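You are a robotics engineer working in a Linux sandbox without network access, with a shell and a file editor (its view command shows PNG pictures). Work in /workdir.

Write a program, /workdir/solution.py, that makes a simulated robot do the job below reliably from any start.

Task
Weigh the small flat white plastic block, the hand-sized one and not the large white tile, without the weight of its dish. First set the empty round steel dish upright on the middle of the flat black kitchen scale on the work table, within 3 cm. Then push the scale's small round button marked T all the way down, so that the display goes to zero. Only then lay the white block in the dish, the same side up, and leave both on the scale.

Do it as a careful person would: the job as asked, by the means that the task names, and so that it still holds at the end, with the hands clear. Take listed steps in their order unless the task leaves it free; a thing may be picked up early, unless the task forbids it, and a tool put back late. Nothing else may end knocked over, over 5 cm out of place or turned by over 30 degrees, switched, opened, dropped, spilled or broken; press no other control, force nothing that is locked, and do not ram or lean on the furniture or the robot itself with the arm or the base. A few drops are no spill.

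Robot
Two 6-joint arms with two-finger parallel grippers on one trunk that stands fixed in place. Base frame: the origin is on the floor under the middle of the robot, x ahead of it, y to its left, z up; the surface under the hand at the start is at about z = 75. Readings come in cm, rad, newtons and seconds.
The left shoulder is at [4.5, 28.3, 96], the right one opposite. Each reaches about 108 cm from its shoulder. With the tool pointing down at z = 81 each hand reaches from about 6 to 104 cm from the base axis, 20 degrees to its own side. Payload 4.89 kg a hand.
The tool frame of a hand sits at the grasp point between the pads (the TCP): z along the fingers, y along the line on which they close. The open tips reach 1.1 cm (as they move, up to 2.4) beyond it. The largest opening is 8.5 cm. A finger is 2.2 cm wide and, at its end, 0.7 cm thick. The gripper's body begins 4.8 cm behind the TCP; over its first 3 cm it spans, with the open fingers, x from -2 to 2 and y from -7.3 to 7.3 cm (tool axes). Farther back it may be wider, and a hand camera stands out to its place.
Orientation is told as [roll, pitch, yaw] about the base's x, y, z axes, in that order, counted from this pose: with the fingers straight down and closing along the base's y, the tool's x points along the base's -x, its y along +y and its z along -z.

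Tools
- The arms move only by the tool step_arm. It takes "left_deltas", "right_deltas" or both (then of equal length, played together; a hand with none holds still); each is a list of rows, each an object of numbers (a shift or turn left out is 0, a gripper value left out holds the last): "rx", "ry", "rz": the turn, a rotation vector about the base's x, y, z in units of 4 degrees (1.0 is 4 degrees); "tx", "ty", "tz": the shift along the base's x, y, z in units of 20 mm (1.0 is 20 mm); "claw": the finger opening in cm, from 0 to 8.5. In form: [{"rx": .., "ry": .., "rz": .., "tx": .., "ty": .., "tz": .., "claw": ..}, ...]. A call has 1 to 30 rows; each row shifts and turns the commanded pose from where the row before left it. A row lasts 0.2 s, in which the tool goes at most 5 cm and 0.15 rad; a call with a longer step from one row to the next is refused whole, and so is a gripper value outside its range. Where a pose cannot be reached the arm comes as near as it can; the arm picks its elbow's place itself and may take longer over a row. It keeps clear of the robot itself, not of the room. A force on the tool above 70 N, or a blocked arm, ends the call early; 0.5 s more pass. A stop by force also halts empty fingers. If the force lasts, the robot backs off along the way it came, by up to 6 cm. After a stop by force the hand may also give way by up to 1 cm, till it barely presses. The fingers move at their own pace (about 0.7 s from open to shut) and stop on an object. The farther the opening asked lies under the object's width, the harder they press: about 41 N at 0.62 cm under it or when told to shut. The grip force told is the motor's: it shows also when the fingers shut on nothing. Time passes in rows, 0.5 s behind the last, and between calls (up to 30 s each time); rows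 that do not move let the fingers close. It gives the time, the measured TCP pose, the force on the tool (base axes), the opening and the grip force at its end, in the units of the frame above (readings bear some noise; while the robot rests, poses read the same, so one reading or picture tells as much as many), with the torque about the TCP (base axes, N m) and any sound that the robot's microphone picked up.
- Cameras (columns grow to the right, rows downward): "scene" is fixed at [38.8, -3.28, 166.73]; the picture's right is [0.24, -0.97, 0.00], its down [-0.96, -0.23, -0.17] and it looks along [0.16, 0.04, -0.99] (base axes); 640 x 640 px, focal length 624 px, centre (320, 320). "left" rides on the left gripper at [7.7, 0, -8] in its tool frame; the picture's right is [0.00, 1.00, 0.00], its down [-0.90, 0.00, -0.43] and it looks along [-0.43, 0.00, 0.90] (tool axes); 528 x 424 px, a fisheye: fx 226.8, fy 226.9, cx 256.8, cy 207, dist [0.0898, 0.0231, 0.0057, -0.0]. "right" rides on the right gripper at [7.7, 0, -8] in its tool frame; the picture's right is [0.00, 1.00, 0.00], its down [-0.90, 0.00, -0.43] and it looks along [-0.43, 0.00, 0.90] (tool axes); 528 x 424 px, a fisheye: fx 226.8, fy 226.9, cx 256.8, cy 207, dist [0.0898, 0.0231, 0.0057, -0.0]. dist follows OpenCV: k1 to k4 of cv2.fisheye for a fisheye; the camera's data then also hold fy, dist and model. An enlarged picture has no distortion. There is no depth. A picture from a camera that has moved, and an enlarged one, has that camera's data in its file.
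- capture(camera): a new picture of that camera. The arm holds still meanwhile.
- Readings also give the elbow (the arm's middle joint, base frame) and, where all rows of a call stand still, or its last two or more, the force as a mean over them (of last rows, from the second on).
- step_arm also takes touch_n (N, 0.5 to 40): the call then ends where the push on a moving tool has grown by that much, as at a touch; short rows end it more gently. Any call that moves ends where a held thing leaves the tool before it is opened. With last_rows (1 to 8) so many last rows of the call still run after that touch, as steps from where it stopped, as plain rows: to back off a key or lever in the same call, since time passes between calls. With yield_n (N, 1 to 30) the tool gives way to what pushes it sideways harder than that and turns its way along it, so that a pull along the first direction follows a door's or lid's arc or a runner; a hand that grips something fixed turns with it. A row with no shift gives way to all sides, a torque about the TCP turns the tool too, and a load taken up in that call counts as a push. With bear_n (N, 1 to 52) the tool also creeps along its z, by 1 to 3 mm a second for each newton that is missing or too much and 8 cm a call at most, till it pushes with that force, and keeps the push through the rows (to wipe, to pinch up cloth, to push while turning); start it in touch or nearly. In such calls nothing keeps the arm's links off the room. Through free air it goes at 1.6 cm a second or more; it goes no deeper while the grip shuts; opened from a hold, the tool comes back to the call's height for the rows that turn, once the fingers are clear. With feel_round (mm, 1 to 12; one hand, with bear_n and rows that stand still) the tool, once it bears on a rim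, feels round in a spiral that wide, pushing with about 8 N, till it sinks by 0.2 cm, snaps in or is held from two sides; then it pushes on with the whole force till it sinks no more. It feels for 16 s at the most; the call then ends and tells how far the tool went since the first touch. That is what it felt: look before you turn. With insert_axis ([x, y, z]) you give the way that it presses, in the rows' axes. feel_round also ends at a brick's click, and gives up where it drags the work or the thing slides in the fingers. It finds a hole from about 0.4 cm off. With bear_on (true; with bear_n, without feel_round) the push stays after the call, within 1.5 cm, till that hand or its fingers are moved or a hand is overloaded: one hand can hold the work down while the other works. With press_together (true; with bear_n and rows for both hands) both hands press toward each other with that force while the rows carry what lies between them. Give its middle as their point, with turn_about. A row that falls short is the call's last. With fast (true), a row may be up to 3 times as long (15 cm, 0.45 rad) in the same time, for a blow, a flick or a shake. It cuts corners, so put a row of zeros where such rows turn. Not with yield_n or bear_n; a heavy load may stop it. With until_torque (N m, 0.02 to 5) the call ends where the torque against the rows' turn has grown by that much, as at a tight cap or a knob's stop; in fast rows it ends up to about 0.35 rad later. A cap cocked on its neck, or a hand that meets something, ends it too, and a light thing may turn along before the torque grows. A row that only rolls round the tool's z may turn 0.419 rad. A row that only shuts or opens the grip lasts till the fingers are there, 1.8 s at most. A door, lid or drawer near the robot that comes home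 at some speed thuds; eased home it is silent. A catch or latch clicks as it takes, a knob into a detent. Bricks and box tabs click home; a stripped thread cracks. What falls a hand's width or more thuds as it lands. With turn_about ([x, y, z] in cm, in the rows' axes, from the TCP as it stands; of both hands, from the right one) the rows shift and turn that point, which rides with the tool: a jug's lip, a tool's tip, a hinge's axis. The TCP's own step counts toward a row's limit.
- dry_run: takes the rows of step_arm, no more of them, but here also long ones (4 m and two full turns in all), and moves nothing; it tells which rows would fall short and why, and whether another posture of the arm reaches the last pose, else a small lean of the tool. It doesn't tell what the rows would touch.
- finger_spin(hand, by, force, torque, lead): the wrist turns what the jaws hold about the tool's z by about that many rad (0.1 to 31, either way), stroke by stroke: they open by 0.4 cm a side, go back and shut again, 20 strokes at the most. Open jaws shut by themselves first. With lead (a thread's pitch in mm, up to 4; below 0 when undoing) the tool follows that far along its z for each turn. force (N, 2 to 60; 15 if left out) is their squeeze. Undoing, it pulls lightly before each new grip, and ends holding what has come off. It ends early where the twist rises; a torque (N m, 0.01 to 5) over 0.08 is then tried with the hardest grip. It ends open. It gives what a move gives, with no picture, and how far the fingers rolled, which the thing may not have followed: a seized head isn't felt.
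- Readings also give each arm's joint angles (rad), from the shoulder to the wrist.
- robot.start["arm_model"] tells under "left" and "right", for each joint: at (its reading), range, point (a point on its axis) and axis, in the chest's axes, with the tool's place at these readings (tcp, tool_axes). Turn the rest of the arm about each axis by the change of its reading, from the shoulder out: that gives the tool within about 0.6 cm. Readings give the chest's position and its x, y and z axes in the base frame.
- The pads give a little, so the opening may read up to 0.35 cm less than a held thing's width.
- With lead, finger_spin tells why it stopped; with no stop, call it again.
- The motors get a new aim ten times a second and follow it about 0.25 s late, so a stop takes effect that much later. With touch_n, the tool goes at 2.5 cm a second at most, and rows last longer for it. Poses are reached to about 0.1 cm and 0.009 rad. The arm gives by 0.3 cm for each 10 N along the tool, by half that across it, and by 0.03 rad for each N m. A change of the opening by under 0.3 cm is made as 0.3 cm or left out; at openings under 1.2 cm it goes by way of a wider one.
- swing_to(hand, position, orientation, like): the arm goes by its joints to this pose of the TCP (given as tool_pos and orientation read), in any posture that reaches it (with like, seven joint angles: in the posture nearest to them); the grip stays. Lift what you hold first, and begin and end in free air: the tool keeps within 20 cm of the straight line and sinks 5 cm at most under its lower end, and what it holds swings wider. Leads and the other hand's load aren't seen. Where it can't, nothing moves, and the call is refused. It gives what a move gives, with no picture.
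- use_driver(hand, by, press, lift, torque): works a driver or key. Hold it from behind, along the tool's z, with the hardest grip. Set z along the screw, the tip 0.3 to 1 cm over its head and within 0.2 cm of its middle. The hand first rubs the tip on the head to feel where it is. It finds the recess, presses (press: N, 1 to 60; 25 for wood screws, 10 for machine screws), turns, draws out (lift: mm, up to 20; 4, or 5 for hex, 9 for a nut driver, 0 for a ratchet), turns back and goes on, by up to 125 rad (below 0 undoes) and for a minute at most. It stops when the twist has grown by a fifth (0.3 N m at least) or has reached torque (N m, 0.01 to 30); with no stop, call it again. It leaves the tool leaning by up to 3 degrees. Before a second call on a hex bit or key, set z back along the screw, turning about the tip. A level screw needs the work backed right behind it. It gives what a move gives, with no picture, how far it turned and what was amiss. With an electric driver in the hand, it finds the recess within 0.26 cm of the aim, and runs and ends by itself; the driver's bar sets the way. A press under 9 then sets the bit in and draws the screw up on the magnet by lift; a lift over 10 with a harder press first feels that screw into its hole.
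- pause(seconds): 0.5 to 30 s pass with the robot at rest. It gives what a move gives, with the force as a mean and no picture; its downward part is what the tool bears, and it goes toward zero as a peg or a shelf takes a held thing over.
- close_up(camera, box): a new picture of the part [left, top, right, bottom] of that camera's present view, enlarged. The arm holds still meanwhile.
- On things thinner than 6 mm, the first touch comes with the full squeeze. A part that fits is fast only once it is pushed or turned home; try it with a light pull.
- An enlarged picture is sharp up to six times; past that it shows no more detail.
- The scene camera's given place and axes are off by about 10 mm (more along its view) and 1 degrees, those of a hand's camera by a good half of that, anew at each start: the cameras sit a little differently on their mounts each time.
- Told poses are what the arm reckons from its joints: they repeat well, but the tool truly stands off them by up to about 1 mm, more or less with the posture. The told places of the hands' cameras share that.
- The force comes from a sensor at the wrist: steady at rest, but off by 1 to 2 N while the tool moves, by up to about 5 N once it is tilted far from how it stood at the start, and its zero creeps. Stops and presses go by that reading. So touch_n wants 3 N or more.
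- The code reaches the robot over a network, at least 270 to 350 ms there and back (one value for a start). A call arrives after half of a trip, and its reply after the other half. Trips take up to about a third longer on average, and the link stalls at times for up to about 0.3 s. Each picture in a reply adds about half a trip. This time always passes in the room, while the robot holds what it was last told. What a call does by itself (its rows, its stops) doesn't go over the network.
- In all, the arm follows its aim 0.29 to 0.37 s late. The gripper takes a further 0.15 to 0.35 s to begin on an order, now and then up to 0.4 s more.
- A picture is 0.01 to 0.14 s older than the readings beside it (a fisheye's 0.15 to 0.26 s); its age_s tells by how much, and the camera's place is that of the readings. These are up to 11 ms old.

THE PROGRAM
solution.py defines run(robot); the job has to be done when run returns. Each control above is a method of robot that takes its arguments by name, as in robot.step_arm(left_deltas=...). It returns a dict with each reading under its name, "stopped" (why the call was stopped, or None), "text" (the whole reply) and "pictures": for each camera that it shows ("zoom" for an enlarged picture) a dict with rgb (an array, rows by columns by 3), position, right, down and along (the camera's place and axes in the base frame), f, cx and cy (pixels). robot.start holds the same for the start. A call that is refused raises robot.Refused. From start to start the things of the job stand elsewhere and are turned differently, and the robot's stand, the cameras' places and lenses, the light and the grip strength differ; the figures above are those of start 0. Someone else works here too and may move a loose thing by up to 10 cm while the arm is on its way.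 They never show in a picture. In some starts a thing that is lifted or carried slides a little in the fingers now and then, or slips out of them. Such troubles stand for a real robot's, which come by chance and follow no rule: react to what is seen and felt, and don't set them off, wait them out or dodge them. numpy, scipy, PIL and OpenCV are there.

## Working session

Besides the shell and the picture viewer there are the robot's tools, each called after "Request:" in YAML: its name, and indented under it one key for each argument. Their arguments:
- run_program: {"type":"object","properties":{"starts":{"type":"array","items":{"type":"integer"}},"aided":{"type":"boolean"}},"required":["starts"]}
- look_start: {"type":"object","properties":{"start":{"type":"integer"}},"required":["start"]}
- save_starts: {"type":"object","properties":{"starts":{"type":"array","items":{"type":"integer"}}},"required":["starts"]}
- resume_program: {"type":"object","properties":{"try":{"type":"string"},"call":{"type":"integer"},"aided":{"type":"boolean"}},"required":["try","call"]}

Start 0 reads:
time_s: 0.0
left_tool_pos: [60.68, 22.68, 106.58]
left_orientation: [0.0, 0.0, 0.0]
left_ft_force: [0.0, 0.0, 0.0]
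left_ft_torque: [0.0, 0.0, 0.0]
left_gripper_width: 8.51
left_finger_force: 0.1
left_joint angles: [0.106, 0.187, 0.0, 1.564, 1.751, 1.571, 0.106]
left_elbow: [13.79, 40.49, 137.81]
right_tool_pos: [59.19, -22.83, 103.86]
right_orientation: [0.0, 0.0, 0.0]
right_ft_force: [0.0, 0.0, 0.0]
right_ft_torque: [0.0, 0.0, 0.0]
right_gripper_width: 8.51
right_finger_force: 0.1
right_joint angles: [0.106, 0.166, 0.0, 1.66, 1.826, 1.571, 0.106]
right_elbow: [12.89, -40.6, 137.89]
chest position: [0.01, -0.0, 96.0]
chest axes: [[1.0, -0.0002, 0.0], [0.0002, 1.0, 0.0], [0.0, 0.0, 1.0]]
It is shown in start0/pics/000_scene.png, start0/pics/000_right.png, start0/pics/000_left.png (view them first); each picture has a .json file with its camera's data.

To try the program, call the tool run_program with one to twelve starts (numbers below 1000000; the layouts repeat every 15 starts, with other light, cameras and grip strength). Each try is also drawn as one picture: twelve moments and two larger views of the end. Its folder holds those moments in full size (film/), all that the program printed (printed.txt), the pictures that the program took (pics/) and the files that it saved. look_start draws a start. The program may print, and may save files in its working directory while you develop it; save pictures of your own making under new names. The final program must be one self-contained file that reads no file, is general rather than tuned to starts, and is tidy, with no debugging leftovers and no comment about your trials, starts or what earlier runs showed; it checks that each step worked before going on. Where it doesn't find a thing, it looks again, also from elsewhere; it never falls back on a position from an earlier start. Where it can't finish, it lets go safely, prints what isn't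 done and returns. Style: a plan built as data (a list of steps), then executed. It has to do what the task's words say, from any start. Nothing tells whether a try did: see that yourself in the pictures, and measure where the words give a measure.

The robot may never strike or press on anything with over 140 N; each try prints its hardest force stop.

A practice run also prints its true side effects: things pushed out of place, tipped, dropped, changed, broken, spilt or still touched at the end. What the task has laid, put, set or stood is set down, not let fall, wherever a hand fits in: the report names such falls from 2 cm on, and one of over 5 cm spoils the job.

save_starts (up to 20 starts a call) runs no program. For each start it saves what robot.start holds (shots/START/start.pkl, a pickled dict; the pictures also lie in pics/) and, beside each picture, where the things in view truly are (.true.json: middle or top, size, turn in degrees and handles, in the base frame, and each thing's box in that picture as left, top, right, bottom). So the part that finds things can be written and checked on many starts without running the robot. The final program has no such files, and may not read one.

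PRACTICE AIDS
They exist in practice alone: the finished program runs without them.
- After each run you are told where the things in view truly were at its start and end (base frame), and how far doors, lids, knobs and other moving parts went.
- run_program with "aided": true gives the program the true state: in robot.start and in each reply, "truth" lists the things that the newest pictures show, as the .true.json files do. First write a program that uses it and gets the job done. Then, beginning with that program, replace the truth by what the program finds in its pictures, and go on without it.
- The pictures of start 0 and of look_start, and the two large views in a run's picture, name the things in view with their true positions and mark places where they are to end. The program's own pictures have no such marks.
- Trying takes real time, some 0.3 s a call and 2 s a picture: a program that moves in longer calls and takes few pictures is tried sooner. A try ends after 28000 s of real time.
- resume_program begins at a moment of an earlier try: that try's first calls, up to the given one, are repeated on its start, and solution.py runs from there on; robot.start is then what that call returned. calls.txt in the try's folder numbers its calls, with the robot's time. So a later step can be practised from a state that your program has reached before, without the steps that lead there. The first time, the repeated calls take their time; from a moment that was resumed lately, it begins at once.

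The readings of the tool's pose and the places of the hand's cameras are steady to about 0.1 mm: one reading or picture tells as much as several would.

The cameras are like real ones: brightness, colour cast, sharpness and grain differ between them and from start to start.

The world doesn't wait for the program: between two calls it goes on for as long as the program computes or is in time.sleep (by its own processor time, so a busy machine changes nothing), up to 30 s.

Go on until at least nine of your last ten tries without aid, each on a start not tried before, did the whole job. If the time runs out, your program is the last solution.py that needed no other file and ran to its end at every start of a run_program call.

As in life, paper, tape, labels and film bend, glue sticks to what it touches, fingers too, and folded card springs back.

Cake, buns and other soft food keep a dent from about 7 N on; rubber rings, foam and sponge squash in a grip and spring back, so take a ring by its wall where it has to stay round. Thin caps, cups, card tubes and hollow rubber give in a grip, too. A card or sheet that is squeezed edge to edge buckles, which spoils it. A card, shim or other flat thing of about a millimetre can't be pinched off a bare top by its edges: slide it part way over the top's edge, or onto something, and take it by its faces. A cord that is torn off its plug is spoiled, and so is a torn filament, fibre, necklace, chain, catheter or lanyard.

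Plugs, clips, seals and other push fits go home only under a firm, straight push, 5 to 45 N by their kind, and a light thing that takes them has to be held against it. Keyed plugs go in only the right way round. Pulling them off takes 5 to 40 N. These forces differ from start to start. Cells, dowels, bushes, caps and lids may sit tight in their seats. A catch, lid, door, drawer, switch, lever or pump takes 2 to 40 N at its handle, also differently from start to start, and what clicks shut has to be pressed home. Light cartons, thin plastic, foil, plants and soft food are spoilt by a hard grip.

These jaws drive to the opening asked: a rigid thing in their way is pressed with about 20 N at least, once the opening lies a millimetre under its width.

```bash
cd /workdir; ls -laR . | head -50; cat start0/pics/*.json; nproc; free -g; python3 -c "import cv2, numpy, scipy; print(cv2.__version__, numpy.__version__, scipy.__version__)"; pip list 2>/dev/null | head -80
```

```text
.:
total 16
drwxr-xr-x  4 agent agent 4096 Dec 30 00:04 .
drwxr-xr-x 22 root  root  4096 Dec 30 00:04 ..
drwxr-xr-x  2 agent agent 4096 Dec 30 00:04 pics
drwxr-xr-x  3 agent agent 4096 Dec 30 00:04 start0

./pics:
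total 8
drwxr-xr-x 2 agent agent 4096 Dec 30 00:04 .
drwxr-xr-x 4 agent agent 4096 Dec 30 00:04 ..

./start0:
total 12
drwxr-xr-x 3 agent agent 4096 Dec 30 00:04 .
drwxr-xr-x 4 agent agent 4096 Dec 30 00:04 ..
drwxr-xr-x 2 agent agent 4096 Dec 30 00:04 pics

./start0/pics:
total 1264
drwxr-xr-x 2 agent agent   4096 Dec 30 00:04 .
drwxr-xr-x 3 agent agent   4096 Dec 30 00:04 ..
-rw-r--r-- 1 agent agent    262 Jan  1  1970 000_left.json
-rw-r--r-- 1 agent agent 332291 Jan  1  1970 000_left.png
-rw-r--r-- 1 agent agent    264 Jan  1  1970 000_right.json
-rw-r--r-- 1 agent agent 304158 Jan  1  1970 000_right.png
-rw-r--r-- 1 agent agent    193 Jan  1  1970 000_scene.json
-rw-r--r-- 1 agent agent 628274 Jan  1  1970 000_scene.png
{"position": [53.07, 22.73, 114.47], "right": [-0.0003, 1.0, 0.0003], "down": [0.9029, 0.0002, 0.43], "along": [0.43, 0.0005, -0.9029], "f": 226.8, "cx": 256.8, "cy": 207.0, "fy": 226.9, "dist": [0.0898, 0.0231, 0.0057, -0.0], "model": "fisheye", "age_s": 0.193}{"position": [51.49, -22.86, 111.87], "right": [0.0, 1.0, 0.0004], "down": [0.9025, -0.0002, 0.4307], "along": [0.4307, 0.0004, -0.9025], "f": 226.8, "cx": 256.8, "cy": 207.0, "fy": 226.9, "dist": [0.0898, 0.0231, 0.0057, -0.0], "model": "fisheye", "age_s": 0.209}{"position": [38.8, -3.28, 166.73], "right": [0.236, -0.9718, 0.0], "down": [-0.9583, -0.2327, -0.166], "along": [0.1613, 0.0392, -0.9861], "f": 623.6, "cx": 320.0, "cy": 320.0, "age_s": 0.076}2
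               total        used        free      shared  buff/cache   available
Mem:               3           0           3           0           0           3
Swap:              0           0           0
4.12.0 2.3.5 1.16.1
```

View /workdir/start0/pics/000_scene.png

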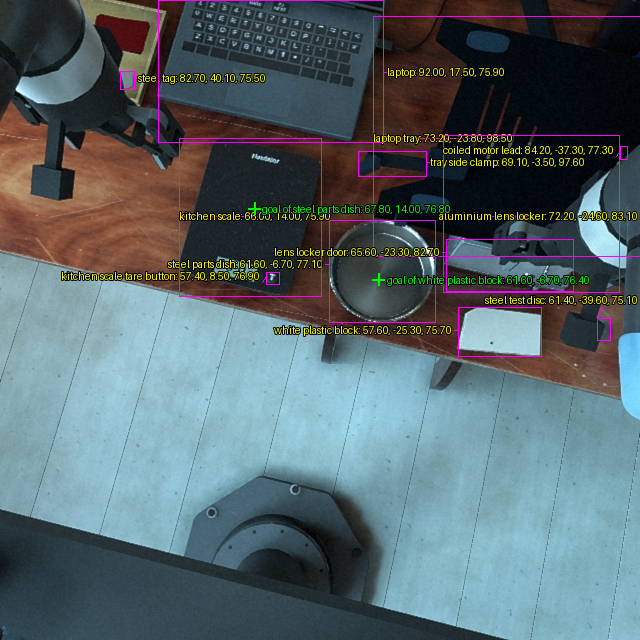

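View /workdir/start0/pics/000_right.png

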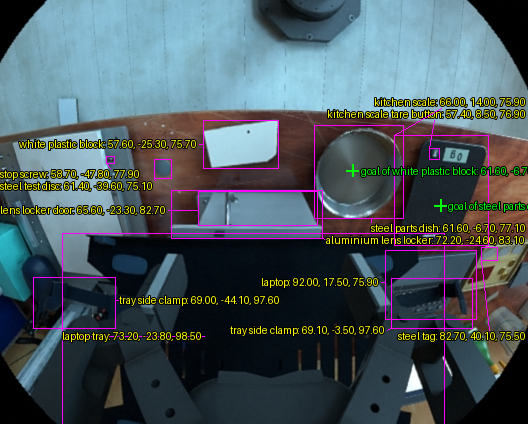

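View /workdir/start0/pics/000_left.png

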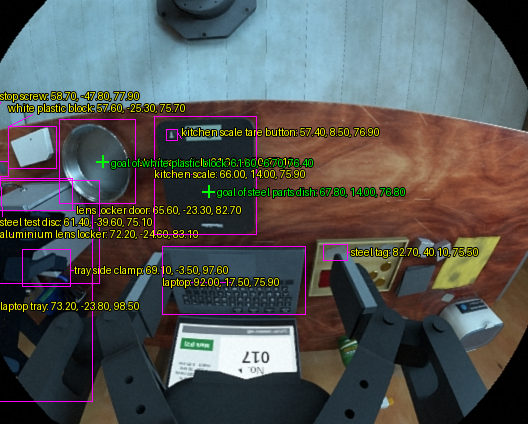

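Request:
save_starts:
  starts: [0,1,2,3,4,5,6,7,8,9,10,11,12,13,14,15,16,17,18,19]

```text
shots/0: start.pkl, pics/000_scene.true.json, pics/000_right.true.json, pics/000_left.true.json
shots/1: start.pkl, pics/000_scene.true.json, pics/000_right.true.json, pics/000_left.true.json
shots/2: start.pkl, pics/000_scene.true.json, pics/000_right.true.json, pics/000_left.true.json
shots/3: start.pkl, pics/000_scene.true.json, pics/000_right.true.json, pics/000_left.true.json
shots/4: start.pkl, pics/000_scene.true.json, pics/000_right.true.json, pics/000_left.true.json
shots/5: start.pkl, pics/000_scene.true.json, pics/000_right.true.json, pics/000_left.true.json
shots/6: start.pkl, pics/000_scene.true.json, pics/000_right.true.json, pics/000_left.true.json
shots/7: start.pkl, pics/000_scene.true.json, pics/000_right.true.json, pics/000_left.true.json
shots/8: start.pkl, pics/000_scene.true.json, pics/000_right.true.json, pics/000_left.true.json
shots/9: start.pkl, pics/000_scene.true.json, pics/000_right.true.json, pics/000_left.true.json
shots/10: start.pkl, pics/000_scene.true.json, pics/000_right.true.json, pics/000_left.true.json
shots/11: start.pkl, pics/000_scene.true.json, pics/000_right.true.json, pics/000_left.true.json
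shots/12: start.pkl, pics/000_scene.true.json, pics/000_right.true.json, pics/000_left.true.json
shots/13: start.pkl, pics/000_scene.true.json, pics/000_right.true.json, pics/000_left.true.json
shots/14: start.pkl, pics/000_scene.true.json, pics/000_right.true.json, pics/000_left.true.json
shots/15: start.pkl, pics/000_scene.true.json, pics/000_right.true.json, pics/000_left.true.json
shots/16: start.pkl, pics/000_scene.true.json, pics/000_right.true.json, pics/000_left.true.json
shots/17: start.pkl, pics/000_scene.true.json, pics/000_right.true.json, pics/000_left.true.json
shots/18: start.pkl, pics/000_scene.true.json, pics/000_right.true.json, pics/000_left.true.json
shots/19: start.pkl, pics/000_scene.true.json, pics/000_right.true.json, pics/000_left.true.json
```

```bash
cd /workdir; ls -R shots/0; cat shots/0/pics/000_scene.true.json; echo; python3 -c "
import pickle
s=pickle.load(open('shots/0/start.pkl','rb'))
for k,v in s.items():
    if k=='pictures':
        for c,p in v.items():
            print(c,{kk:(vv if kk!='rgb' else (vv.shape,vv.dtype)) for kk,vv in p.items()})
    else: print(k,':',v)
"
```

```text
shots/0:
pics
start.pkl

shots/0/pics:
000_left.json
000_left.png
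000_left.true.json
000_right.json
000_right.png
000_right.true.json
000_scene.json
000_scene.png
000_scene.true.json
{"time_s": 0.0, "things": [{"name": "steel parts dish", "centre": [61.6, -6.7, 77.1], "size": [15.0, 14.6, 4.2], "yaw": 178.0, "tilt": 0, "foot_top_z": [75.0, 79.2], "box": [329, 220, 435, 322]}, {"name": "kitchen scale pan", "top": [67.8, 14.0, 76.8], "size": [14.6, 14.0], "yaw": -90.0}, {"name": "kitchen scale tare button", "centre": [57.4, 8.5, 76.9], "handles": [[57.4, 8.5, 77.1]], "moves": "slides", "axis": [0.0, 0.0, -1.0], "now": -0.0, "shut_open": [0.0, 0.2], "box": [266, 272, 279, 284]}, {"name": "white plastic block", "centre": [57.6, -25.3, 75.7], "size": [6.5, 11.6, 1.4], "yaw": 10.0, "tilt": 0, "foot_top_z": [75.0, 76.4], "box": [458, 307, 541, 356]}, {"name": "dish", "top": [61.6, -6.7, 76.4], "size": [9.4, 9.4], "yaw": 178.0}, {"name": "laptop tray", "centre": [73.2, -23.8, 98.5], "handles": [[81.8, -32.9, 107.3]], "moves": "turns", "axis": [0.0, 1.0, 0.0], "pivot": [75.5, -23.8, 97.3], "now": -0.0, "shut_open": [0.0, 40.0], "box": [373, 16, 640, 256]}, {"name": "lens locker door", "centre": [65.6, -23.3, 82.7], "handles": [[62.8, -26.8, 84.3]], "moves": "turns", "axis": [0.0, 0.0, -1.0], "pivot": [65.4, -15.5, 75.0], "now": 0.0, "shut_open": [0.0, 100.0], "box": [446, 239, 573, 291]}, {"name": "tray side clamp", "centre": [69.1, -3.5, 97.6], "handles": [[68.0, -1.4, 97.1]], "moves": "slides", "axis": [0.0, -1.0, 0.0], "now": 0.0, "shut_open": [0.0, 6.4], "box": [358, 151, 426, 176]}, {"name": "tray side clamp", "centre": [69.0, -44.1, 97.6], "handles": [[68.0, -46.2, 97.1]], "moves": "slides", "axis": [0.0, 1.0, 0.0], "now": 0.0, "shut_open": [0.0, 6.4]}, {"name": "aluminium lens locker", "centre": [72.2, -24.6, 83.1], "size": [18.1, 15.5,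 16.2], "yaw": -90.0, "tilt": 0, "foot_top_z": [75.0, 91.2], "box": [443, 135, 619, 292]}, {"name": "kitchen scale", "centre": [66.0, 14.0, 75.9], "size": [17.0, 22.0, 1.8], "yaw": -90.0, "tilt": 0, "foot_top_z": [75.0, 76.8], "box": [179, 138, 321, 296]}, {"name": "steel test disc", "centre": [61.4, -39.6, 75.1], "size": [3.2, 3.2, 0.2], "yaw": -70.0, "tilt": 0, "foot_top_z": [75.0, 75.2], "box": [597, 318, 610, 340]}, {"name": "stop screw", "centre": [58.7, -47.8, 77.9], "size": [1.0, 1.0, 0.8], "yaw": -90.0, "tilt": 0, "foot_top_z": [77.5, 78.3]}, {"name": "coiled motor lead", "centre": [84.2, -37.3, 77.3], "size": [9.0, 12.3, 4.5], "yaw": -90.0, "tilt": 0, "foot_top_z": [75.0, 79.5], "box": [620, 146, 627, 159]}, {"name": "steel tag", "centre": [82.7, 40.1, 75.5], "size": [5.0, 2.9, 0.2], "yaw": -73.0, "tilt": 0, "foot_top_z": [75.4, 75.6], "box": [120, 71, 134, 89]}, {"name": "laptop", "centre": [92.0, 17.5, 75.9], "size": [31.0, 21.6, 1.7], "yaw": -90.0, "tilt": 0, "foot_top_z": [75.0, 76.7], "box": [158, 0, 383, 142]}]}
stopped : None
text : time_s: 0.0
left_tool_pos: [60.68, 22.68, 106.58]
left_orientation: [0.0, 0.0, 0.0]
left_ft_force: [0.0, 0.0, 0.0]
left_ft_torque: [0.0, 0.0, 0.0]
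left_gripper_width: 8.51
left_finger_force: 0.1
left_joint angles: [0.106, 0.187, 0.0, 1.564, 1.751, 1.571, 0.106]
left_elbow: [13.79, 40.49, 137.81]
right_tool_pos: [59.19, -22.83, 103.86]
right_orientation: [0.0, 0.0, 0.0]
right_ft_force: [0.0, 0.0, 0.0]
right_ft_torque: [0.0, 0.0, 0.0]
right_gripper_width: 8.51
right_finger_force: 0.1
right_joint angles: [0.106, 0.166, 0.0, 1.66, 1.826, 1.571, 0.106]
right_elbow: [12.89, -40.6, 137.89]
chest position: [0.01, -0.0, 96.0]
chest axes: [[1.0, -0.0002, 0.0], [0.0002, 1.0, 0.0], [0.0, 0.0, 1.0]]
time_s : 0.0
left_tool_pos : [60.68, 22.68, 106.58]
left_orientation : [0.0, 0.0, 0.0]
left_ft_force : [0.0, 0.0, 0.0]
left_ft_torque : [0.0, 0.0, 0.0]
left_gripper_width : 8.51
left_finger_force : 0.1
left_joint angles : [0.106, 0.187, 0.0, 1.564, 1.751, 1.571, 0.106]
left_elbow : [13.79, 40.49, 137.81]
right_tool_pos : [59.19, -22.83, 103.86]
right_orientation : [0.0, 0.0, 0.0]
right_ft_force : [0.0, 0.0, 0.0]
right_ft_torque : [0.0, 0.0, 0.0]
right_gripper_width : 8.51
right_finger_force : 0.1
right_joint angles : [0.106, 0.166, 0.0, 1.66, 1.826, 1.571, 0.106]
right_elbow : [12.89, -40.6, 137.89]
chest position : [0.01, -0.0, 96.0]
chest axes : [[1.0, -0.0002, 0.0], [0.0002, 1.0, 0.0], [0.0, 0.0, 1.0]]
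scene {'position': array([ 38.8 ,  -3.28, 166.73]), 'right': array([ 0.236 , -0.9718,  0.    ]), 'down': array([-0.9583, -0.2327, -0.166 ]), 'along': array([ 0.1613,  0.0392, -0.9861]), 'f': 623.6, 'cx': 320.0, 'cy': 320.0, 'age_s': 0.076, 'rgb': ((640, 640, 3), dtype('uint8'))}
right {'position': array([ 51.49, -22.86, 111.87]), 'right': array([0.e+00, 1.e+00, 4.e-04]), 'down': array([ 9.025e-01, -2.000e-04,  4.307e-01]), 'along': array([ 4.307e-01,  4.000e-04, -9.025e-01]), 'f': 226.8, 'cx': 256.8, 'cy': 207.0, 'fy': 226.9, 'dist': array([ 0.0898,  0.0231,  0.0057, -0.    ]), 'model': 'fisheye', 'age_s': 0.209, 'rgb': ((424, 528, 3), dtype('uint8'))}
left {'position': array([ 53.07,  22.73, 114.47]), 'right': array([-3.e-04,  1.e+00,  3.e-04]), 'down': array([9.029e-01, 2.000e-04, 4.300e-01]), 'along': array([ 4.300e-01,  5.000e-04, -9.029e-01]), 'f': 226.8, 'cx': 256.8, 'cy': 207.0, 'fy': 226.9, 'dist': array([ 0.0898,  0.0231,  0.0057, -0.    ]), 'model': 'fisheye', 'age_s': 0.193, 'rgb': ((424, 528, 3), dtype('uint8'))}
arm_model : {'left': {'at': [0.10629, 0.18605, 0.0, 1.56416, 1.75004, 1.57027, 0.10629], 'range': [[-2.96706, 2.96706], [-1.65806, 1.95477], [0.0, 0.0], [0.03491, 2.86234], [-1.15192, 4.76475], [-2.96706, 2.96706], [-3.05433, 3.05433]], 'point': [[6.0, 42.0, 0.0], [4.54, 28.28, 0.0], [4.54, 28.28, 0.0], [13.75, 40.47, 41.77], [52.1, 36.38, 34.76], [50.75, 23.75, 34.76], [60.69, 22.69, 24.76]], 'axis': [[0.0, 0.0, -1.0], [0.106, 0.9944, 0.0], [0.0, 0.0, 0.0], [0.106, 0.9944, 0.0], [-0.106, -0.9944, 0.0], [0.9944, -0.106, -0.0004], [0.0004, 0.0005, 1.0]], 'slides': [False, False, False, False, False, False, False], 'tcp': [60.69, 22.68, 10.56], 'tool_axes': [[-1.0, -0.0002, 0.0004], [-0.0002, 1.0, -0.0005], [-0.0004, -0.0005, -1.0]]}, 'right': {'at': [0.10681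, 0.16528, 0.0, 1.65963, 1.82509, 1.5708, 0.10699], 'range': [[-2.96706, 2.96706], [-1.65806, 1.95477], [0.0, 0.0], [0.03491, 2.86234], [-1.15192, 4.76475], [-2.96706, 2.96706], [-3.05433, 3.05433]], 'point': [[6.0, -42.0, 0.0], [4.53, -28.28, 0.0], [4.53, -28.28, 0.0], [12.88, -40.56, 41.92], [50.6, -36.51, 32.06], [49.25, -23.89, 32.06], [59.19, -22.82, 22.06]], 'axis': [[0.0, 0.0, 1.0], [-0.1066, 0.9943, 0.0], [0.0, 0.0, 0.0], [-0.1066, 0.9943, 0.0], [0.1066, -0.9943, 0.0], [-0.9943, -0.1066, -0.0001], [0.0001, 0.0001, -1.0]], 'slides': [False, False, False, False, False, False, False], 'tcp': [59.2, -22.82, 7.86], 'tool_axes': [[-1.0, 0.0002, -0.0001], [0.0002, 1.0, 0.0001], [0.0001, 0.0001, -1.0]]}}
```

```bash
cd /workdir; mkdir -p dev; cat > dev/summ.py <<'E'
import pickle, json, numpy as np, cv2
for s in range(20):
    th={}
    for c in ['scene','left','right']:
        for t in json.load(open(f'shots/{s}/pics/000_{c}.true.json'))['things']:
            th[t['name']]=t
    st=pickle.load(open(f'shots/{s}/start.pkl','rb'))
    print('--',s,'L',st['left_tool_pos'],'R',st['right_tool_pos'],'cam',st['pictures']['scene']['position'],st['pictures']['scene']['along'], st['chest position'])
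    for n,t in th.items():
        print('   ',n,t.get('centre',t.get('top')),t.get('size'),t.get('yaw'),t.get('foot_top_z',''))
E
python3 dev/summ.py | head -330
```

```text
-- 0 L [60.68, 22.68, 106.58] R [59.19, -22.83, 103.86] cam [ 38.8   -3.28 166.73] [ 0.1613  0.0392 -0.9861] [0.01, -0.0, 96.0]
    steel parts dish [61.6, -6.7, 77.1] [15.0, 14.6, 4.2] 178.0 [75.0, 79.2]
    kitchen scale pan [67.8, 14.0, 76.8] [14.6, 14.0] -90.0 
    kitchen scale tare button [57.4, 8.5, 76.9] None None 
    white plastic block [57.6, -25.3, 75.7] [6.5, 11.6, 1.4] 10.0 [75.0, 76.4]
    dish [61.6, -6.7, 76.4] [9.4, 9.4] 178.0 
    laptop tray [73.2, -23.8, 98.5] None None 
    lens locker door [65.6, -23.3, 82.7] None None 
    tray side clamp [69.0, -44.1, 97.6] None None 
    aluminium lens locker [72.2, -24.6, 83.1] [18.1, 15.5, 16.2] -90.0 [75.0, 91.2]
    kitchen scale [66.0, 14.0, 75.9] [17.0, 22.0, 1.8] -90.0 [75.0, 76.8]
    steel test disc [61.4, -39.6, 75.1] [3.2, 3.2, 0.2] -70.0 [75.0, 75.2]
    stop screw [58.7, -47.8, 77.9] [1.0, 1.0, 0.8] -90.0 [77.5, 78.3]
    coiled motor lead [84.2, -37.3, 77.3] [9.0, 12.3, 4.5] -90.0 [75.0, 79.5]
    steel tag [82.7, 40.1, 75.5] [5.0, 2.9, 0.2] -73.0 [75.4, 75.6]
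    laptop [92.0, 17.5, 75.9] [31.0, 21.6, 1.7] -90.0 [75.0, 76.7]
-- 1 L [65.5, 36.1, 98.04] R [61.46, -17.01, 103.98] cam [ 31.64   7.89 169.35] [ 0.2843 -0.0605 -0.9568] [0.0, 0.0, 96.02]
    steel parts dish [65.5, 5.0, 77.1] [15.0, 14.6, 4.2] -90.0 [75.0, 79.2]
    kitchen scale pan [72.8, 24.0, 76.8] [14.6, 14.0] -90.0 
    kitchen scale tare button [62.4, 18.5, 76.9] None None 
    white plastic block [61.3, -22.9, 75.7] [6.5, 11.6, 1.4] 91.0 [75.0, 76.4]
    dish [65.5, 5.0, 76.4] [9.4, 9.4] -90.0 
    laptop tray [78.2, -13.8, 98.5] None None 
    tray side clamp [74.1, 6.5, 97.6] None None 
    lens locker door [70.6, -13.3, 82.7] None None 
    kitchen scale [71.0, 24.0, 75.9] [17.0, 22.0, 1.8] -90.0 [75.0, 76.8]
    aluminium lens locker [77.2, -14.6, 83.1] [18.1, 15.5, 16.2] -90.0 [75.0, 91.2]
    spare lens [77.5, -13.1, 78.8] [8.8, 8.8, 4.5] -90.0 [76.6, 81.1]
    steel test disc [66.4, -29.6, 75.1] [3.2, 3.2, 0.2] -70.0 [75.0, 75.2]
    stop screw [63.7, -37.8, 77.9] [1.0, 1.0, 0.8] -90.0 [77.5, 78.3]
    steel tag [87.7, 50.1, 75.5] [5.0, 2.9, 0.2] -73.0 [75.4, 75.6]
    motor lead [80.6, -27.2, 75.6] None None 
-- 2 L [62.63, 30.16, 98.45] R [68.79, -29.04, 104.46] cam [ 22.88   7.97 198.25] [ 0.3116 -0.0651 -0.948 ] [0.0, -0.02, 96.0]
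    steel parts dish [70.7, -0.3, 77.1] [15.0, 14.6, 4.2] 83.0 [75.0, 79.2]
    kitchen scale pan [72.8, 19.0, 76.8] [14.6, 14.0] -90.0 
    kitchen scale tare button [62.4, 13.5, 76.9] None None 
    white plastic block [63.1, -23.2, 75.7] [6.5, 11.6, 1.4] -90.0 [75.0, 76.4]
    dish [70.7, -0.3, 76.4] [9.4, 9.4] 83.0 
    tray side clamp [74.1, 1.5, 97.6] None None 
    laptop tray [78.2, -18.8, 98.5] None None 
    lens locker door [70.6, -18.3, 82.7] None None 
    kitchen scale [71.0, 19.0, 75.9] [17.0, 22.0, 1.8] -90.0 [75.0, 76.8]
    aluminium lens locker [77.2, -19.6, 83.1] [18.1, 15.5, 16.2] -90.0 [75.0, 91.2]
    steel test disc [66.4, -34.6, 75.1] [3.2, 3.2, 0.2] -70.0 [75.0, 75.2]
    stop screw [63.7, -42.8, 77.9] [1.0, 1.0, 0.8] -90.0 [77.5, 78.3]
    coiled motor lead [89.2, -32.3, 77.3] [9.0, 12.3, 4.5] -90.0 [75.0, 79.5]
    white backing tile [74.2, -54.4, 78.0] [21.1, 30.8, 1.0] -90.0 [77.5, 78.4]
    steel tag [87.7, 45.1, 75.5] [5.0, 2.9, 0.2] -73.0 [75.4, 75.6]
-- 3 L [68.23, 21.81, 100.64] R [61.78, -24.48, 98.71] cam [ 25.37 -10.27 161.75] [ 0.3635  0.0815 -0.928 ] [0.01, -0.01, 96.0]
    steel parts dish [60.5, -5.0, 77.1] [15.0, 14.6, 4.2] -90.0 [75.0, 79.2]
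    kitchen scale pan [67.8, 14.0, 76.8] [14.6, 14.0] -90.0 
    kitchen scale tare button [57.4, 8.5, 76.9] None None 
    white plastic block [57.2, -23.4, 75.7] [6.5, 11.6, 1.4] -23.0 [75.0, 76.4]
    dish [60.5, -5.0, 76.4] [9.4, 9.4] -90.0 
    laptop tray [73.2, -23.8, 98.5] None None 
    lens locker door [65.6, -23.3, 82.7] None None 
    tray side clamp [69.1, -3.5, 97.6] None None 
    aluminium lens locker [72.2, -24.6, 83.1] [18.1, 15.5, 16.2] -90.0 [75.0, 91.2]
    kitchen scale [66.0, 14.0, 75.9] [17.0, 22.0, 1.8] -90.0 [75.0, 76.8]
    steel test disc [61.4, -39.6, 75.1] [3.2, 3.2, 0.2] -70.0 [75.0, 75.2]
    stop screw [58.7, -47.8, 77.9] [1.0, 1.0, 0.8] -90.0 [77.5, 78.3]
    round metal plug [75.9, -42.0, 75.8] [3.6, 1.7, 1.7] -86.0 [75.0, 76.7]
    steel tag [82.7, 40.1, 75.5] [5.0, 2.9, 0.2] -73.0 [75.4, 75.6]
    laptop [92.0, 17.5, 75.9] [31.0, 21.6, 1.7] -90.0 [75.0, 76.7]
-- 4 L [53.08, 30.23, 99.52] R [53.57, -16.38, 99.15] cam [ 53.91  19.91 167.82] [-0.0753 -0.252  -0.9648] [-0.01, -0.0, 96.01]
    steel parts dish [65.6, -0.3, 77.1] [15.0, 14.6, 4.2] -14.0 [75.0, 79.2]
    kitchen scale pan [67.8, 19.0, 76.8] [14.6, 14.0] -90.0 
    kitchen scale tare button [57.4, 13.5, 76.9] None None 
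    white plastic block [58.1, -23.2, 75.7] [6.5, 11.6, 1.4] -90.0 [75.0, 76.4]
    dish [65.6, -0.3, 76.4] [9.4, 9.4] -14.0 
    laptop tray [73.2, -18.8, 98.5] None None 
    lens locker door [65.6, -18.3, 82.7] None None 
    tray side clamp [69.0, -39.1, 97.6] None None 
    aluminium lens locker [72.2, -19.6, 83.1] [18.1, 15.5, 16.2] -90.0 [75.0, 91.2]
    kitchen scale [66.0, 19.0, 75.9] [17.0, 22.0, 1.8] -90.0 [75.0, 76.8]
    steel test disc [61.4, -34.6, 75.1] [3.2, 3.2, 0.2] -70.0 [75.0, 75.2]
    stop screw [58.7, -42.8, 77.9] [1.0, 1.0, 0.8] -90.0 [77.5, 78.3]
    steel tag [82.7, 51.7, 75.5] [5.0, 2.9, 0.2] -84.0 [75.4, 75.6]
-- 5 L [67.53, 34.2, 101.28] R [61.17, -17.56, 100.02] cam [ 44.02  18.88 168.4 ] [ 0.1434 -0.2109 -0.9669] [-0.01, 0.01, 96.0]
    steel parts dish [60.5, 0.0, 77.1] [15.0, 14.6, 4.2] -90.0 [75.0, 79.2]
    kitchen scale pan [67.8, 19.0, 76.8] [14.6, 14.0] -90.0 
    kitchen scale tare button [57.4, 13.5, 76.9] None None 
    white plastic block [56.6, -16.2, 75.7] [6.5, 11.6, 1.4] 87.0 [75.0, 76.4]
    dish [60.5, 0.0, 76.4] [9.4, 9.4] -90.0 
    laptop tray [73.2, -18.8, 98.5] None None 
    lens locker door [65.6, -18.3, 82.7] None None 
    tray side clamp [69.0, -39.1, 97.6] None None 
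    aluminium lens locker [72.2, -19.6, 83.1] [18.1, 15.5, 16.2] -90.0 [75.0, 91.2]
    kitchen scale [66.0, 19.0, 75.9] [17.0, 22.0, 1.8] -90.0 [75.0, 76.8]
    steel test disc [61.4, -34.6, 75.1] [3.2, 3.2, 0.2] -70.0 [75.0, 75.2]
    steel tag [82.7, 51.7, 75.5] [5.0, 2.9, 0.2] -84.0 [75.4, 75.6]
    stop screw [58.7, -42.8, 77.9] [1.0, 1.0, 0.8] -90.0 [77.5, 78.3]
    coiled motor lead [84.2, -32.3, 77.3] [9.0, 12.3, 4.5] -90.0 [75.0, 79.5]
-- 6 L [51.6, 21.9, 105.85] R [54.29, -24.36, 103.29] cam [ 28.69  -5.37 163.94] [ 0.311   0.0542 -0.9488] [0.01, 0.0, 95.99]
    steel parts dish [64.4, -1.4, 77.1] [15.0, 14.6, 4.2] -176.0 [75.0, 79.2]
    kitchen scale pan [67.8, 19.0, 76.8] [14.6, 14.0] -90.0 
    kitchen scale tare button [57.4, 13.5, 76.9] None None 
    white plastic block [57.0, -21.2, 75.7] [6.5, 11.6, 1.4] -18.0 [75.0, 76.4]
    dish [64.4, -1.4, 76.4] [9.4, 9.4] -176.0 
    laptop tray [73.2, -18.8, 98.5] None None 
    tray side clamp [69.1, 1.5, 97.6] None None 
    lens locker door [65.6, -18.3, 82.7] None None 
    aluminium lens locker [72.2, -19.6, 83.1] [18.1, 15.5, 16.2] -90.0 [75.0, 91.2]
    steel test disc [61.4, -34.6, 75.1] [3.2, 3.2, 0.2] -70.0 [75.0, 75.2]
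    stop screw [58.7, -42.8, 77.9] [1.0, 1.0, 0.8] -90.0 [77.5, 78.3]
    kitchen scale [66.0, 19.0, 75.9] [17.0, 22.0, 1.8] -90.0 [75.0, 76.8]
    motor lead [75.6, -32.2, 75.6] None None 
    round metal plug [75.9, -37.0, 75.8] [3.6, 1.7, 1.7] -86.0 [75.0, 76.7]
    coiled motor lead [84.2, -32.3, 77.3] [9.0, 12.3, 4.5] -90.0 [75.0, 79.5]
-- 7 L [55.96, 28.03, 101.07] R [68.26, -22.38, 103.35] cam [ 71.43  21.4  164.87] [-0.2226 -0.2227 -0.9491] [0.01, -0.01, 96.0]
    steel parts dish [69.1, 5.3, 77.1] [15.0, 14.6, 4.2] -166.0 [75.0, 79.2]
    kitchen scale pan [72.8, 24.0, 76.8] [14.6, 14.0] -90.0 
    kitchen scale tare button [62.4, 18.5, 76.9] None None 
    white plastic block [61.7, -15.3, 75.7] [6.5, 11.6, 1.4] -156.0 [75.0, 76.4]
    dish [69.1, 5.3, 76.4] [9.4, 9.4] -166.0 
    laptop tray [78.2, -13.8, 98.5] None None 
    tray side clamp [74.1, 6.5, 97.6] None None 
    lens locker door [70.6, -13.3, 82.7] None None 
    aluminium lens locker [77.2, -14.6, 83.1] [18.1, 15.5, 16.2] -90.0 [75.0, 91.2]
    steel test disc [66.4, -29.6, 75.1] [3.2, 3.2, 0.2] -70.0 [75.0, 75.2]
    kitchen scale [71.0, 24.0, 75.9] [17.0, 22.0, 1.8] -90.0 [75.0, 76.8]
    stop screw [63.7, -37.8, 77.9] [1.0, 1.0, 0.8] -90.0 [77.5, 78.3]
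    white backing tile [74.2, -49.4, 78.0] [21.1, 30.8, 1.0] -90.0 [77.5, 78.4]
    rotary lead [99.5, -40.6, 82.4] None None 
    blue stepper drive [104.8, -28.6, 79.4] [4.8, 5.4, 8.8] -96.0 [75.0, 83.8]
-- 8 L [61.6, 25.76, 98.03] R [66.38, -28.52, 107.1] cam [ 40.8    4.01 167.37] [ 0.1999 -0.1341 -0.9706] [0.01, 0.01, 96.01]
    steel parts dish [77.1, -4.6, 77.1] [15.0, 14.6, 4.2] 1.0 [75.0, 79.2]
    kitchen scale pan [72.8, 14.0, 76.8] [14.6, 14.0] -90.0 
    kitchen scale tare button [62.4, 8.5, 76.9] None None 
    white plastic block [63.1, -28.2, 75.7] [6.5, 11.6, 1.4] -90.0 [75.0, 76.4]
    dish [77.1, -4.6, 76.4] [9.4, 9.4] 1.0 
    laptop tray [78.2, -23.8, 98.5] None None 
    tray side clamp [74.1, -3.5, 97.6] None None 
    lens locker door [70.6, -23.3, 82.7] None None 
    kitchen scale [71.0, 14.0, 75.9] [17.0, 22.0, 1.8] -90.0 [75.0, 76.8]
    aluminium lens locker [77.2, -24.6, 83.1] [18.1, 15.5, 16.2] -90.0 [75.0, 91.2]
    steel test disc [66.4, -39.6, 75.1] [3.2, 3.2, 0.2] -70.0 [75.0, 75.2]
    stop screw [63.7, -47.8, 77.9] [1.0, 1.0, 0.8] -90.0 [77.5, 78.3]
    steel tag [87.7, 46.7, 75.5] [5.0, 2.9, 0.2] -84.0 [75.4, 75.6]
    coiled motor lead [89.2, -37.3, 77.3] [9.0, 12.3, 4.5] -90.0 [75.0, 79.5]
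-- 9 L [57.97, 31.58, 106.04] R [66.34, -16.37, 103.22] cam [ 73.95   8.09 201.51] [-0.1942 -0.0381 -0.9802] [-0.01, 0.01, 96.02]
    steel parts dish [68.0, 4.4, 77.1] [15.0, 14.6, 4.2] -98.0 [75.0, 79.2]
    kitchen scale pan [67.8, 24.0, 76.8] [14.6, 14.0] -90.0 
    kitchen scale tare button [57.4, 18.5, 76.9] None None 
    white plastic block [58.5, -15.1, 75.7] [6.5, 11.6, 1.4] -13.0 [75.0, 76.4]
    dish [68.0, 4.4, 76.4] [9.4, 9.4] -98.0 
    laptop tray [73.2, -13.8, 98.5] None None 
    tray side clamp [69.1, 6.5, 97.6] None None 
    lens locker door [65.6, -13.3, 82.7] None None 
    aluminium lens locker [72.2, -14.6, 83.1] [18.1, 15.5, 16.2] -90.0 [75.0, 91.2]
    steel test disc [61.4, -29.6, 75.1] [3.2, 3.2, 0.2] -70.0 [75.0, 75.2]
    kitchen scale [66.0, 24.0, 75.9] [17.0, 22.0, 1.8] -90.0 [75.0, 76.8]
    round metal plug [75.9, -32.0, 75.8] [3.6, 1.7, 1.7] -86.0 [75.0, 76.7]
    coiled motor lead [84.2, -27.3, 77.3] [9.0, 12.3, 4.5] -90.0 [75.0, 79.5]
    stop screw [58.7, -37.8, 77.9] [1.0, 1.0, 0.8] -90.0 [77.5, 78.3]
    white backing tile [69.2, -49.4, 78.0] [21.1, 30.8, 1.0] -90.0 [77.5, 78.4]
-- 10 L [58.15, 18.95, 98.1] R [66.65, -32.06, 100.0] cam [ 39.75 -12.67 168.24] [ 0.1574  0.0505 -0.9862] [-0.0, 0.0, 96.01]
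    steel parts dish [62.0, -5.1, 77.1] [15.0, 14.6, 4.2] 86.0 [75.0, 79.2]
    kitchen scale pan [67.8, 14.0, 76.8] [14.6, 14.0] -90.0 
    kitchen scale tare button [57.4, 8.5, 76.9] None None 
    white plastic block [57.0, -31.0, 75.7] [6.5, 11.6, 1.4] -178.0 [75.0, 76.4]
    dish [62.0, -5.1, 76.4] [9.4, 9.4] 86.0 
    laptop tray [73.2, -23.8, 98.5] None None 
    tray side clamp [69.1, -3.5, 97.6] None None 
    lens locker door [65.6, -23.3, 82.7] None None 
    aluminium lens locker [72.2, -24.6, 83.1] [18.1, 15.5, 16.2] -90.0 [75.0, 91.2]
    kitchen scale [66.0, 14.0, 75.9] [17.0, 22.0, 1.8] -90.0 [75.0, 76.8]
    steel test disc [61.4, -39.6, 75.1] [3.2, 3.2, 0.2] -70.0 [75.0, 75.2]
    stop screw [58.7, -47.8, 77.9] [1.0, 1.0, 0.8] -90.0 [77.5, 78.3]
    coiled motor lead [84.2, -37.3, 77.3] [9.0, 12.3, 4.5] -90.0 [75.0, 79.5]
    white backing tile [69.2, -59.4, 78.0] [21.1, 30.8, 1.0] -90.0 [77.5, 78.4]
    ring cone [97.5, -45.6, 80.3] None None 
-- 11 L [51.92, 36.52, 104.16] R [61.7, -17.43, 101.66] cam [ 20.32   8.82 201.15] [ 0.2848 -0.0133 -0.9585] [0.01, -0.0, 96.01]
    steel parts dish [60.5, 5.0, 77.1] [15.0, 14.6, 4.2] -90.0 [75.0, 79.2]
    kitchen scale pan [67.8, 24.0, 76.8] [14.6, 14.0] -90.0 
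    kitchen scale tare button [57.4, 18.5, 76.9] None None 
    white plastic block [57.3, -17.2, 75.7] [6.5, 11.6, 1.4] -31.0 [75.0, 76.4]
    dish [60.5, 5.0, 76.4] [9.4, 9.4] -90.0 
    laptop tray [73.2, -13.8, 98.5] None None 
    tray side clamp [69.1, 6.5, 97.6] None None 
    lens locker door [65.6, -13.3, 82.7] None None 
    aluminium lens locker [72.2, -14.6, 83.1] [18.1, 15.5, 16.2] -90.0 [75.0, 91.2]
    steel test disc [61.4, -29.6, 75.1] [3.2, 3.2, 0.2] -70.0 [75.0, 75.2]
    stop screw [58.7, -37.8, 77.9] [1.0, 1.0, 0.8] -90.0 [77.5, 78.3]
    kitchen scale [66.0, 24.0, 75.9] [17.0, 22.0, 1.8] -90.0 [75.0, 76.8]
    coiled motor lead [84.2, -27.3, 77.3] [9.0, 12.3, 4.5] -90.0 [75.0, 79.5]
    white backing tile [69.2, -49.4, 78.0] [21.1, 30.8, 1.0] -90.0 [77.5, 78.4]
    steel tag [82.7, 50.1, 75.5] [5.0, 2.9, 0.2] -73.0 [75.4, 75.6]
-- 12 L [65.77, 26.09, 96.86] R [69.12, -26.76, 100.44] cam [ 25.18   9.74 200.57] [ 0.2486 -0.1176 -0.9614] [-0.0, 0.0, 95.99]
    steel parts dish [60.7, -0.9, 77.1] [15.0, 14.6, 4.2] -4.0 [75.0, 79.2]
    kitchen scale pan [67.8, 19.0, 76.8] [14.6, 14.0] -90.0 
    kitchen scale tare button [57.4, 13.5, 76.9] None None 
    white plastic block [57.1, -26.7, 75.7] [6.5, 11.6, 1.4] -95.0 [75.0, 76.4]
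    dish [60.7, -0.9, 76.4] [9.4, 9.4] -4.0 
    laptop tray [73.2, -18.8, 98.5] None None 
    tray side clamp [69.1, 1.5, 97.6] None None 
    lens locker door [65.6, -18.3, 82.7] None None 
    aluminium lens locker [72.2, -19.6, 83.1] [18.1, 15.5, 16.2] -90.0 [75.0, 91.2]
    kitchen scale [66.0, 19.0, 75.9] [17.0, 22.0, 1.8] -90.0 [75.0, 76.8]
    steel test disc [61.4, -34.6, 75.1] [3.2, 3.2, 0.2] -70.0 [75.0, 75.2]
    stop screw [58.7, -42.8, 77.9] [1.0, 1.0, 0.8] -90.0 [77.5, 78.3]
    steel tag [82.7, 45.1, 75.5] [5.0, 2.9, 0.2] -73.0 [75.4, 75.6]
    laptop [92.0, 22.5, 75.9] [31.0, 21.6, 1.7] -90.0 [75.0, 76.7]
    white backing tile [69.2, -54.4, 78.0] [21.1, 30.8, 1.0] -90.0 [77.5, 78.4]
-- 13 L [50.88, 23.37, 106.5] R [50.77, -23.73, 96.88] cam [ 39.65   5.41 169.27] [ 0.0509 -0.1228 -0.9911] [-0.01, 0.01, 96.01]
    steel parts dish [57.8, -5.7, 77.1] [15.0, 14.6, 4.2] 179.0 [75.0, 79.2]
    kitchen scale pan [62.8, 14.0, 76.8] [14.6, 14.0] -90.0 
    kitchen scale tare button [52.4, 8.5, 76.9] None None 
    white plastic block [50.0, -31.9, 75.7] [6.5, 11.6, 1.4] 0.0 [75.0, 76.4]
    dish [57.8, -5.7, 76.4] [9.4, 9.4] 179.0 
    lens locker door [60.6, -23.3, 82.7] None None 
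    laptop tray [68.2, -23.8, 98.5] None None 
    aluminium lens locker [67.2, -24.5, 83.1] [18.1, 15.5, 16.2] -90.0 [75.0, 91.2]
    tray side clamp [64.1, -44.1, 97.6] None None 
    steel test disc [56.4, -39.6, 75.1] [3.2, 3.2, 0.2] -70.0 [75.0, 75.2]
    stop screw [53.8, -47.7, 77.9] [1.0, 1.0, 0.8] -90.0 [77.5, 78.3]
    motor lead [70.6, -37.2, 75.6] None None 
    kitchen scale [61.0, 14.0, 75.9] [17.0, 22.0, 1.8] -90.0 [75.0, 76.8]
    coiled motor lead [79.2, -37.2, 77.3] [9.0, 12.3, 4.5] -90.0 [75.0, 79.5]
    white backing tile [64.2, -59.4, 78.0] [21.1, 30.8, 1.0] -90.0 [77.5, 78.4]
-- 14 L [70.61, 29.68, 97.23] R [63.53, -17.64, 99.55] cam [ 38.27  19.14 165.22] [ 0.1765 -0.2566 -0.9503] [0.01, -0.0, 96.0]
    steel parts dish [63.5, -0.5, 77.1] [15.0, 14.6, 4.2] 12.0 [75.0, 79.2]
    kitchen scale pan [67.8, 19.0, 76.8] [14.6, 14.0] -90.0 
    kitchen scale tare button [57.4, 13.5, 76.9] None None 
    white plastic block [56.2, -18.4, 75.7] [6.5, 11.6, 1.4] 155.0 [75.0, 76.4]
    dish [63.5, -0.5, 76.4] [9.4, 9.4] 12.0 
    laptop tray [73.2, -18.8, 98.5] None None 
    lens locker door [65.6, -18.3, 82.7] None None 
    tray side clamp [69.0, -39.1, 97.6] None None 
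    aluminium lens locker [72.2, -19.6, 83.1] [18.1, 15.5, 16.2] -90.0 [75.0, 91.2]
    kitchen scale [66.0, 19.0, 75.9] [17.0, 22.0, 1.8] -90.0 [75.0, 76.8]
    steel tag [82.7, 51.7, 75.5] [5.0, 2.9, 0.2] -84.0 [75.4, 75.6]
    steel test disc [61.4, -34.6, 75.1] [3.2, 3.2, 0.2] -70.0 [75.0, 75.2]
    laptop [92.0, 22.5, 75.9] [31.0, 21.6, 1.7] -90.0 [75.0, 76.7]
    stop screw [58.7, -42.8, 77.9] [1.0, 1.0, 0.8] -90.0 [77.5, 78.3]
-- 15 L [72.14, 29.03, 98.26] R [51.21, -22.62, 100.61] cam [ 63.35   0.46 171.07] [-0.1584 -0.0769 -0.9844] [-0.02, 0.0, 95.99]
    steel parts dish [61.6, -6.7, 77.1] [15.0, 14.6, 4.2] 178.0 [75.0, 79.2]
    kitchen scale pan [67.8, 14.0, 76.8] [14.6, 14.0] -90.0 
    kitchen scale tare button [57.4, 8.5, 76.9] None None 
    white plastic block [57.6, -25.3, 75.7] [6.5, 11.6, 1.4] 10.0 [75.0, 76.4]
    dish [61.6, -6.7, 76.4] [9.4, 9.4] 178.0 
    laptop tray [73.2, -23.8, 98.5] None None 
    lens locker door [65.6, -23.3, 82.7] None None 
    tray side clamp [69.0, -44.1, 97.6] None None 
    kitchen scale [66.0, 14.0, 75.9] [17.0, 22.0, 1.8] -90.0 [75.0, 76.8]
    steel tag [82.7, 46.7, 75.5] [5.0, 2.9, 0.2] -84.0 [75.4, 75.6]
    aluminium lens locker [72.2, -24.6, 83.1] [18.1, 15.5, 16.2] -90.0 [75.0, 91.2]
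    red anodised card [90.5, 42.0, 75.5] [8.6, 5.4, 0.1] -85.0 [75.5, 75.6]
    laptop [92.0, 17.5, 75.9] [31.0, 21.6, 1.7] -90.0 [75.0, 76.7]
    black anodised card [90.5, 42.0, 75.4] [8.6, 5.4, 0.1] -90.0 [75.4, 75.5]
-- 16 L [59.01, 28.91, 97.37] R [61.6, -15.84, 98.14] cam [ 61.18 -24.18 167.33] [-0.0875  0.2756 -0.9573] [-0.01, 0.0, 96.0]
    steel parts dish [65.5, 5.0, 77.1] [15.0, 14.6, 4.2] -90.0 [75.0, 79.2]
    kitchen scale pan [72.8, 24.0, 76.8] [14.6, 14.0] -90.0 
    kitchen scale tare button [62.4, 18.5, 76.9] None None 
    white plastic block [61.3, -22.9, 75.7] [6.5, 11.6, 1.4] 91.0 [75.0, 76.4]
    dish [65.5, 5.0, 76.4] [9.4, 9.4] -90.0 
    laptop tray [78.2, -13.8, 98.5] None None 
    lens locker door [70.6, -13.3, 82.7] None None 
    tray side clamp [74.1, 6.5, 97.6] None None 
    aluminium lens locker [77.2, -14.6, 83.1] [18.1, 15.5, 16.2] -90.0 [75.0, 91.2]
    kitchen scale [71.0, 24.0, 75.9] [17.0, 22.0, 1.8] -90.0 [75.0, 76.8]
    steel test disc [66.4, -29.6, 75.1] [3.2, 3.2, 0.2] -70.0 [75.0, 75.2]
    stop screw [63.7, -37.8, 77.9] [1.0, 1.0, 0.8] -90.0 [77.5, 78.3]
    motor lead [80.6, -27.2, 75.6] None None 
    coiled motor lead [89.2, -27.3, 77.3] [9.0, 12.3, 4.5] -90.0 [75.0, 79.5]
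    white backing tile [74.2, -49.4, 78.0] [21.1, 30.8, 1.0] -90.0 [77.5, 78.4]
-- 17 L [51.22, 22.69, 102.87] R [70.47, -24.16, 97.77] cam [ 40.19 -11.79 165.21] [ 0.224   0.1222 -0.9669] [-0.0, 0.0, 96.02]
    steel parts dish [70.7, -0.3, 77.1] [15.0, 14.6, 4.2] 83.0 [75.0, 79.2]
    kitchen scale pan [72.8, 19.0, 76.8] [14.6, 14.0] -90.0 
    kitchen scale tare button [62.4, 13.5, 76.9] None None 
    white plastic block [63.1, -23.2, 75.7] [6.5, 11.6, 1.4] -90.0 [75.0, 76.4]
    dish [70.7, -0.3, 76.4] [9.4, 9.4] 83.0 
    laptop tray [78.2, -18.8, 98.5] None None 
    tray side clamp [74.1, 1.5, 97.6] None None 
    lens locker door [70.6, -18.3, 82.7] None None 
    aluminium lens locker [77.2, -19.6, 83.1] [18.1, 15.5, 16.2] -90.0 [75.0, 91.2]
    steel test disc [66.4, -34.6, 75.1] [3.2, 3.2, 0.2] -70.0 [75.0, 75.2]
    stop screw [63.7, -42.8, 77.9] [1.0, 1.0, 0.8] -90.0 [77.5, 78.3]
    kitchen scale [71.0, 19.0, 75.9] [17.0, 22.0, 1.8] -90.0 [75.0, 76.8]
    white backing tile [74.2, -54.4, 78.0] [21.1, 30.8, 1.0] -90.0 [77.5, 78.4]
    blue stepper drive [104.8, -33.6, 79.4] [4.8, 5.4, 8.8] -96.0 [75.0, 83.8]
    rotary lead [92.5, -52.3, 77.9] None None 
-- 18 L [65.99, 20.68, 103.07] R [65.3, -33.63, 98.39] cam [ 28.45  -3.9  163.82] [ 0.311  -0.007  -0.9504] [0.0, 0.01, 96.02]
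    steel parts dish [60.5, -5.0, 77.1] [15.0, 14.6, 4.2] -90.0 [75.0, 79.2]
    kitchen scale pan [67.8, 14.0, 76.8] [14.6, 14.0] -90.0 
    kitchen scale tare button [57.4, 8.5, 76.9] None None 
    white plastic block [57.2, -23.4, 75.7] [6.5, 11.6, 1.4] -23.0 [75.0, 76.4]
    dish [60.5, -5.0, 76.4] [9.4, 9.4] -90.0 
    tray side clamp [69.1, -3.5, 97.6] None None 
    laptop tray [73.2, -23.8, 98.5] None None 
    lens locker door [65.6, -23.3, 82.7] None None 
    aluminium lens locker [72.2, -24.6, 83.1] [18.1, 15.5, 16.2] -90.0 [75.0, 91.2]
    steel test disc [61.4, -39.6, 75.1] [3.2, 3.2, 0.2] -70.0 [75.0, 75.2]
    stop screw [58.7, -47.8, 77.9] [1.0, 1.0, 0.8] -90.0 [77.5, 78.3]
    kitchen scale [66.0, 14.0, 75.9] [17.0, 22.0, 1.8] -90.0 [75.0, 76.8]
    coiled motor lead [84.2, -37.3, 77.3] [9.0, 12.3, 4.5] -90.0 [75.0, 79.5]
    white backing tile [69.2, -59.4, 78.0] [21.1, 30.8, 1.0] -90.0 [77.5, 78.4]
    rotary lead [94.5, -50.6, 82.4] None None 
-- 19 L [52.59, 19.39, 99.95] R [67.78, -19.82, 96.99] cam [ 46.43  -5.51 167.91] [ 0.0605  0.0533 -0.9967] [0.0, -0.01, 95.98]
    steel parts dish [65.6, -0.3, 77.1] [15.0, 14.6, 4.2] -14.0 [75.0, 79.2]
    kitchen scale pan [67.8, 19.0, 76.8] [14.6, 14.0] -90.0 
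    kitchen scale tare button [57.4, 13.5, 76.9] None None 
    white plastic block [58.1, -23.2, 75.7] [6.5, 11.6, 1.4] -90.0 [75.0, 76.4]
    dish [65.6, -0.3, 76.4] [9.4, 9.4] -14.0 
    laptop tray [73.2, -18.8, 98.5] None None 
    lens locker door [65.6, -18.3, 82.7] None None 
    aluminium lens locker [72.2, -19.6, 83.1] [18.1, 15.5, 16.2] -90.0 [75.0, 91.2]
    tray side clamp [69.1, 1.5, 97.6] None None 
    steel test disc [61.4, -34.6, 75.1] [3.2, 3.2, 0.2] -70.0 [75.0, 75.2]
    kitchen scale [66.0, 19.0, 75.9] [17.0, 22.0, 1.8] -90.0 [75.0, 76.8]
    stop screw [58.7, -42.8, 77.9] [1.0, 1.0, 0.8] -90.0 [77.5, 78.3]
    white backing tile [69.2, -54.4, 78.0] [21.1, 30.8, 1.0] -90.0 [77.5, 78.4]
    laser data plug [98.0, 5.7, 75.9] [0.8, 1.6, 2.6] 91.0 [75.5, 76.3]
```

```bash
cd /workdir; cat > dev/mont.py <<'E'
import pickle, json, numpy as np, cv2
for k,grp in enumerate([range(0,6),range(6,12),range(12,18)]):
    ims=[]
    for s in grp:
        st=pickle.load(open(f'shots/{s}/start.pkl','rb'))
        im=st['pictures']['scene']['rgb'][:,:,::-1].copy()
        cv2.putText(im,str(s),(10,620),0,1,(0,255,255),2)
        ims.append(im)
    cv2.imwrite(f'dev/m{k}.png',np.vstack([np.hstack(ims[:3]),np.hstack(ims[3:])]))
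E
python3 dev/mont.py
```

```text
(no output)
```

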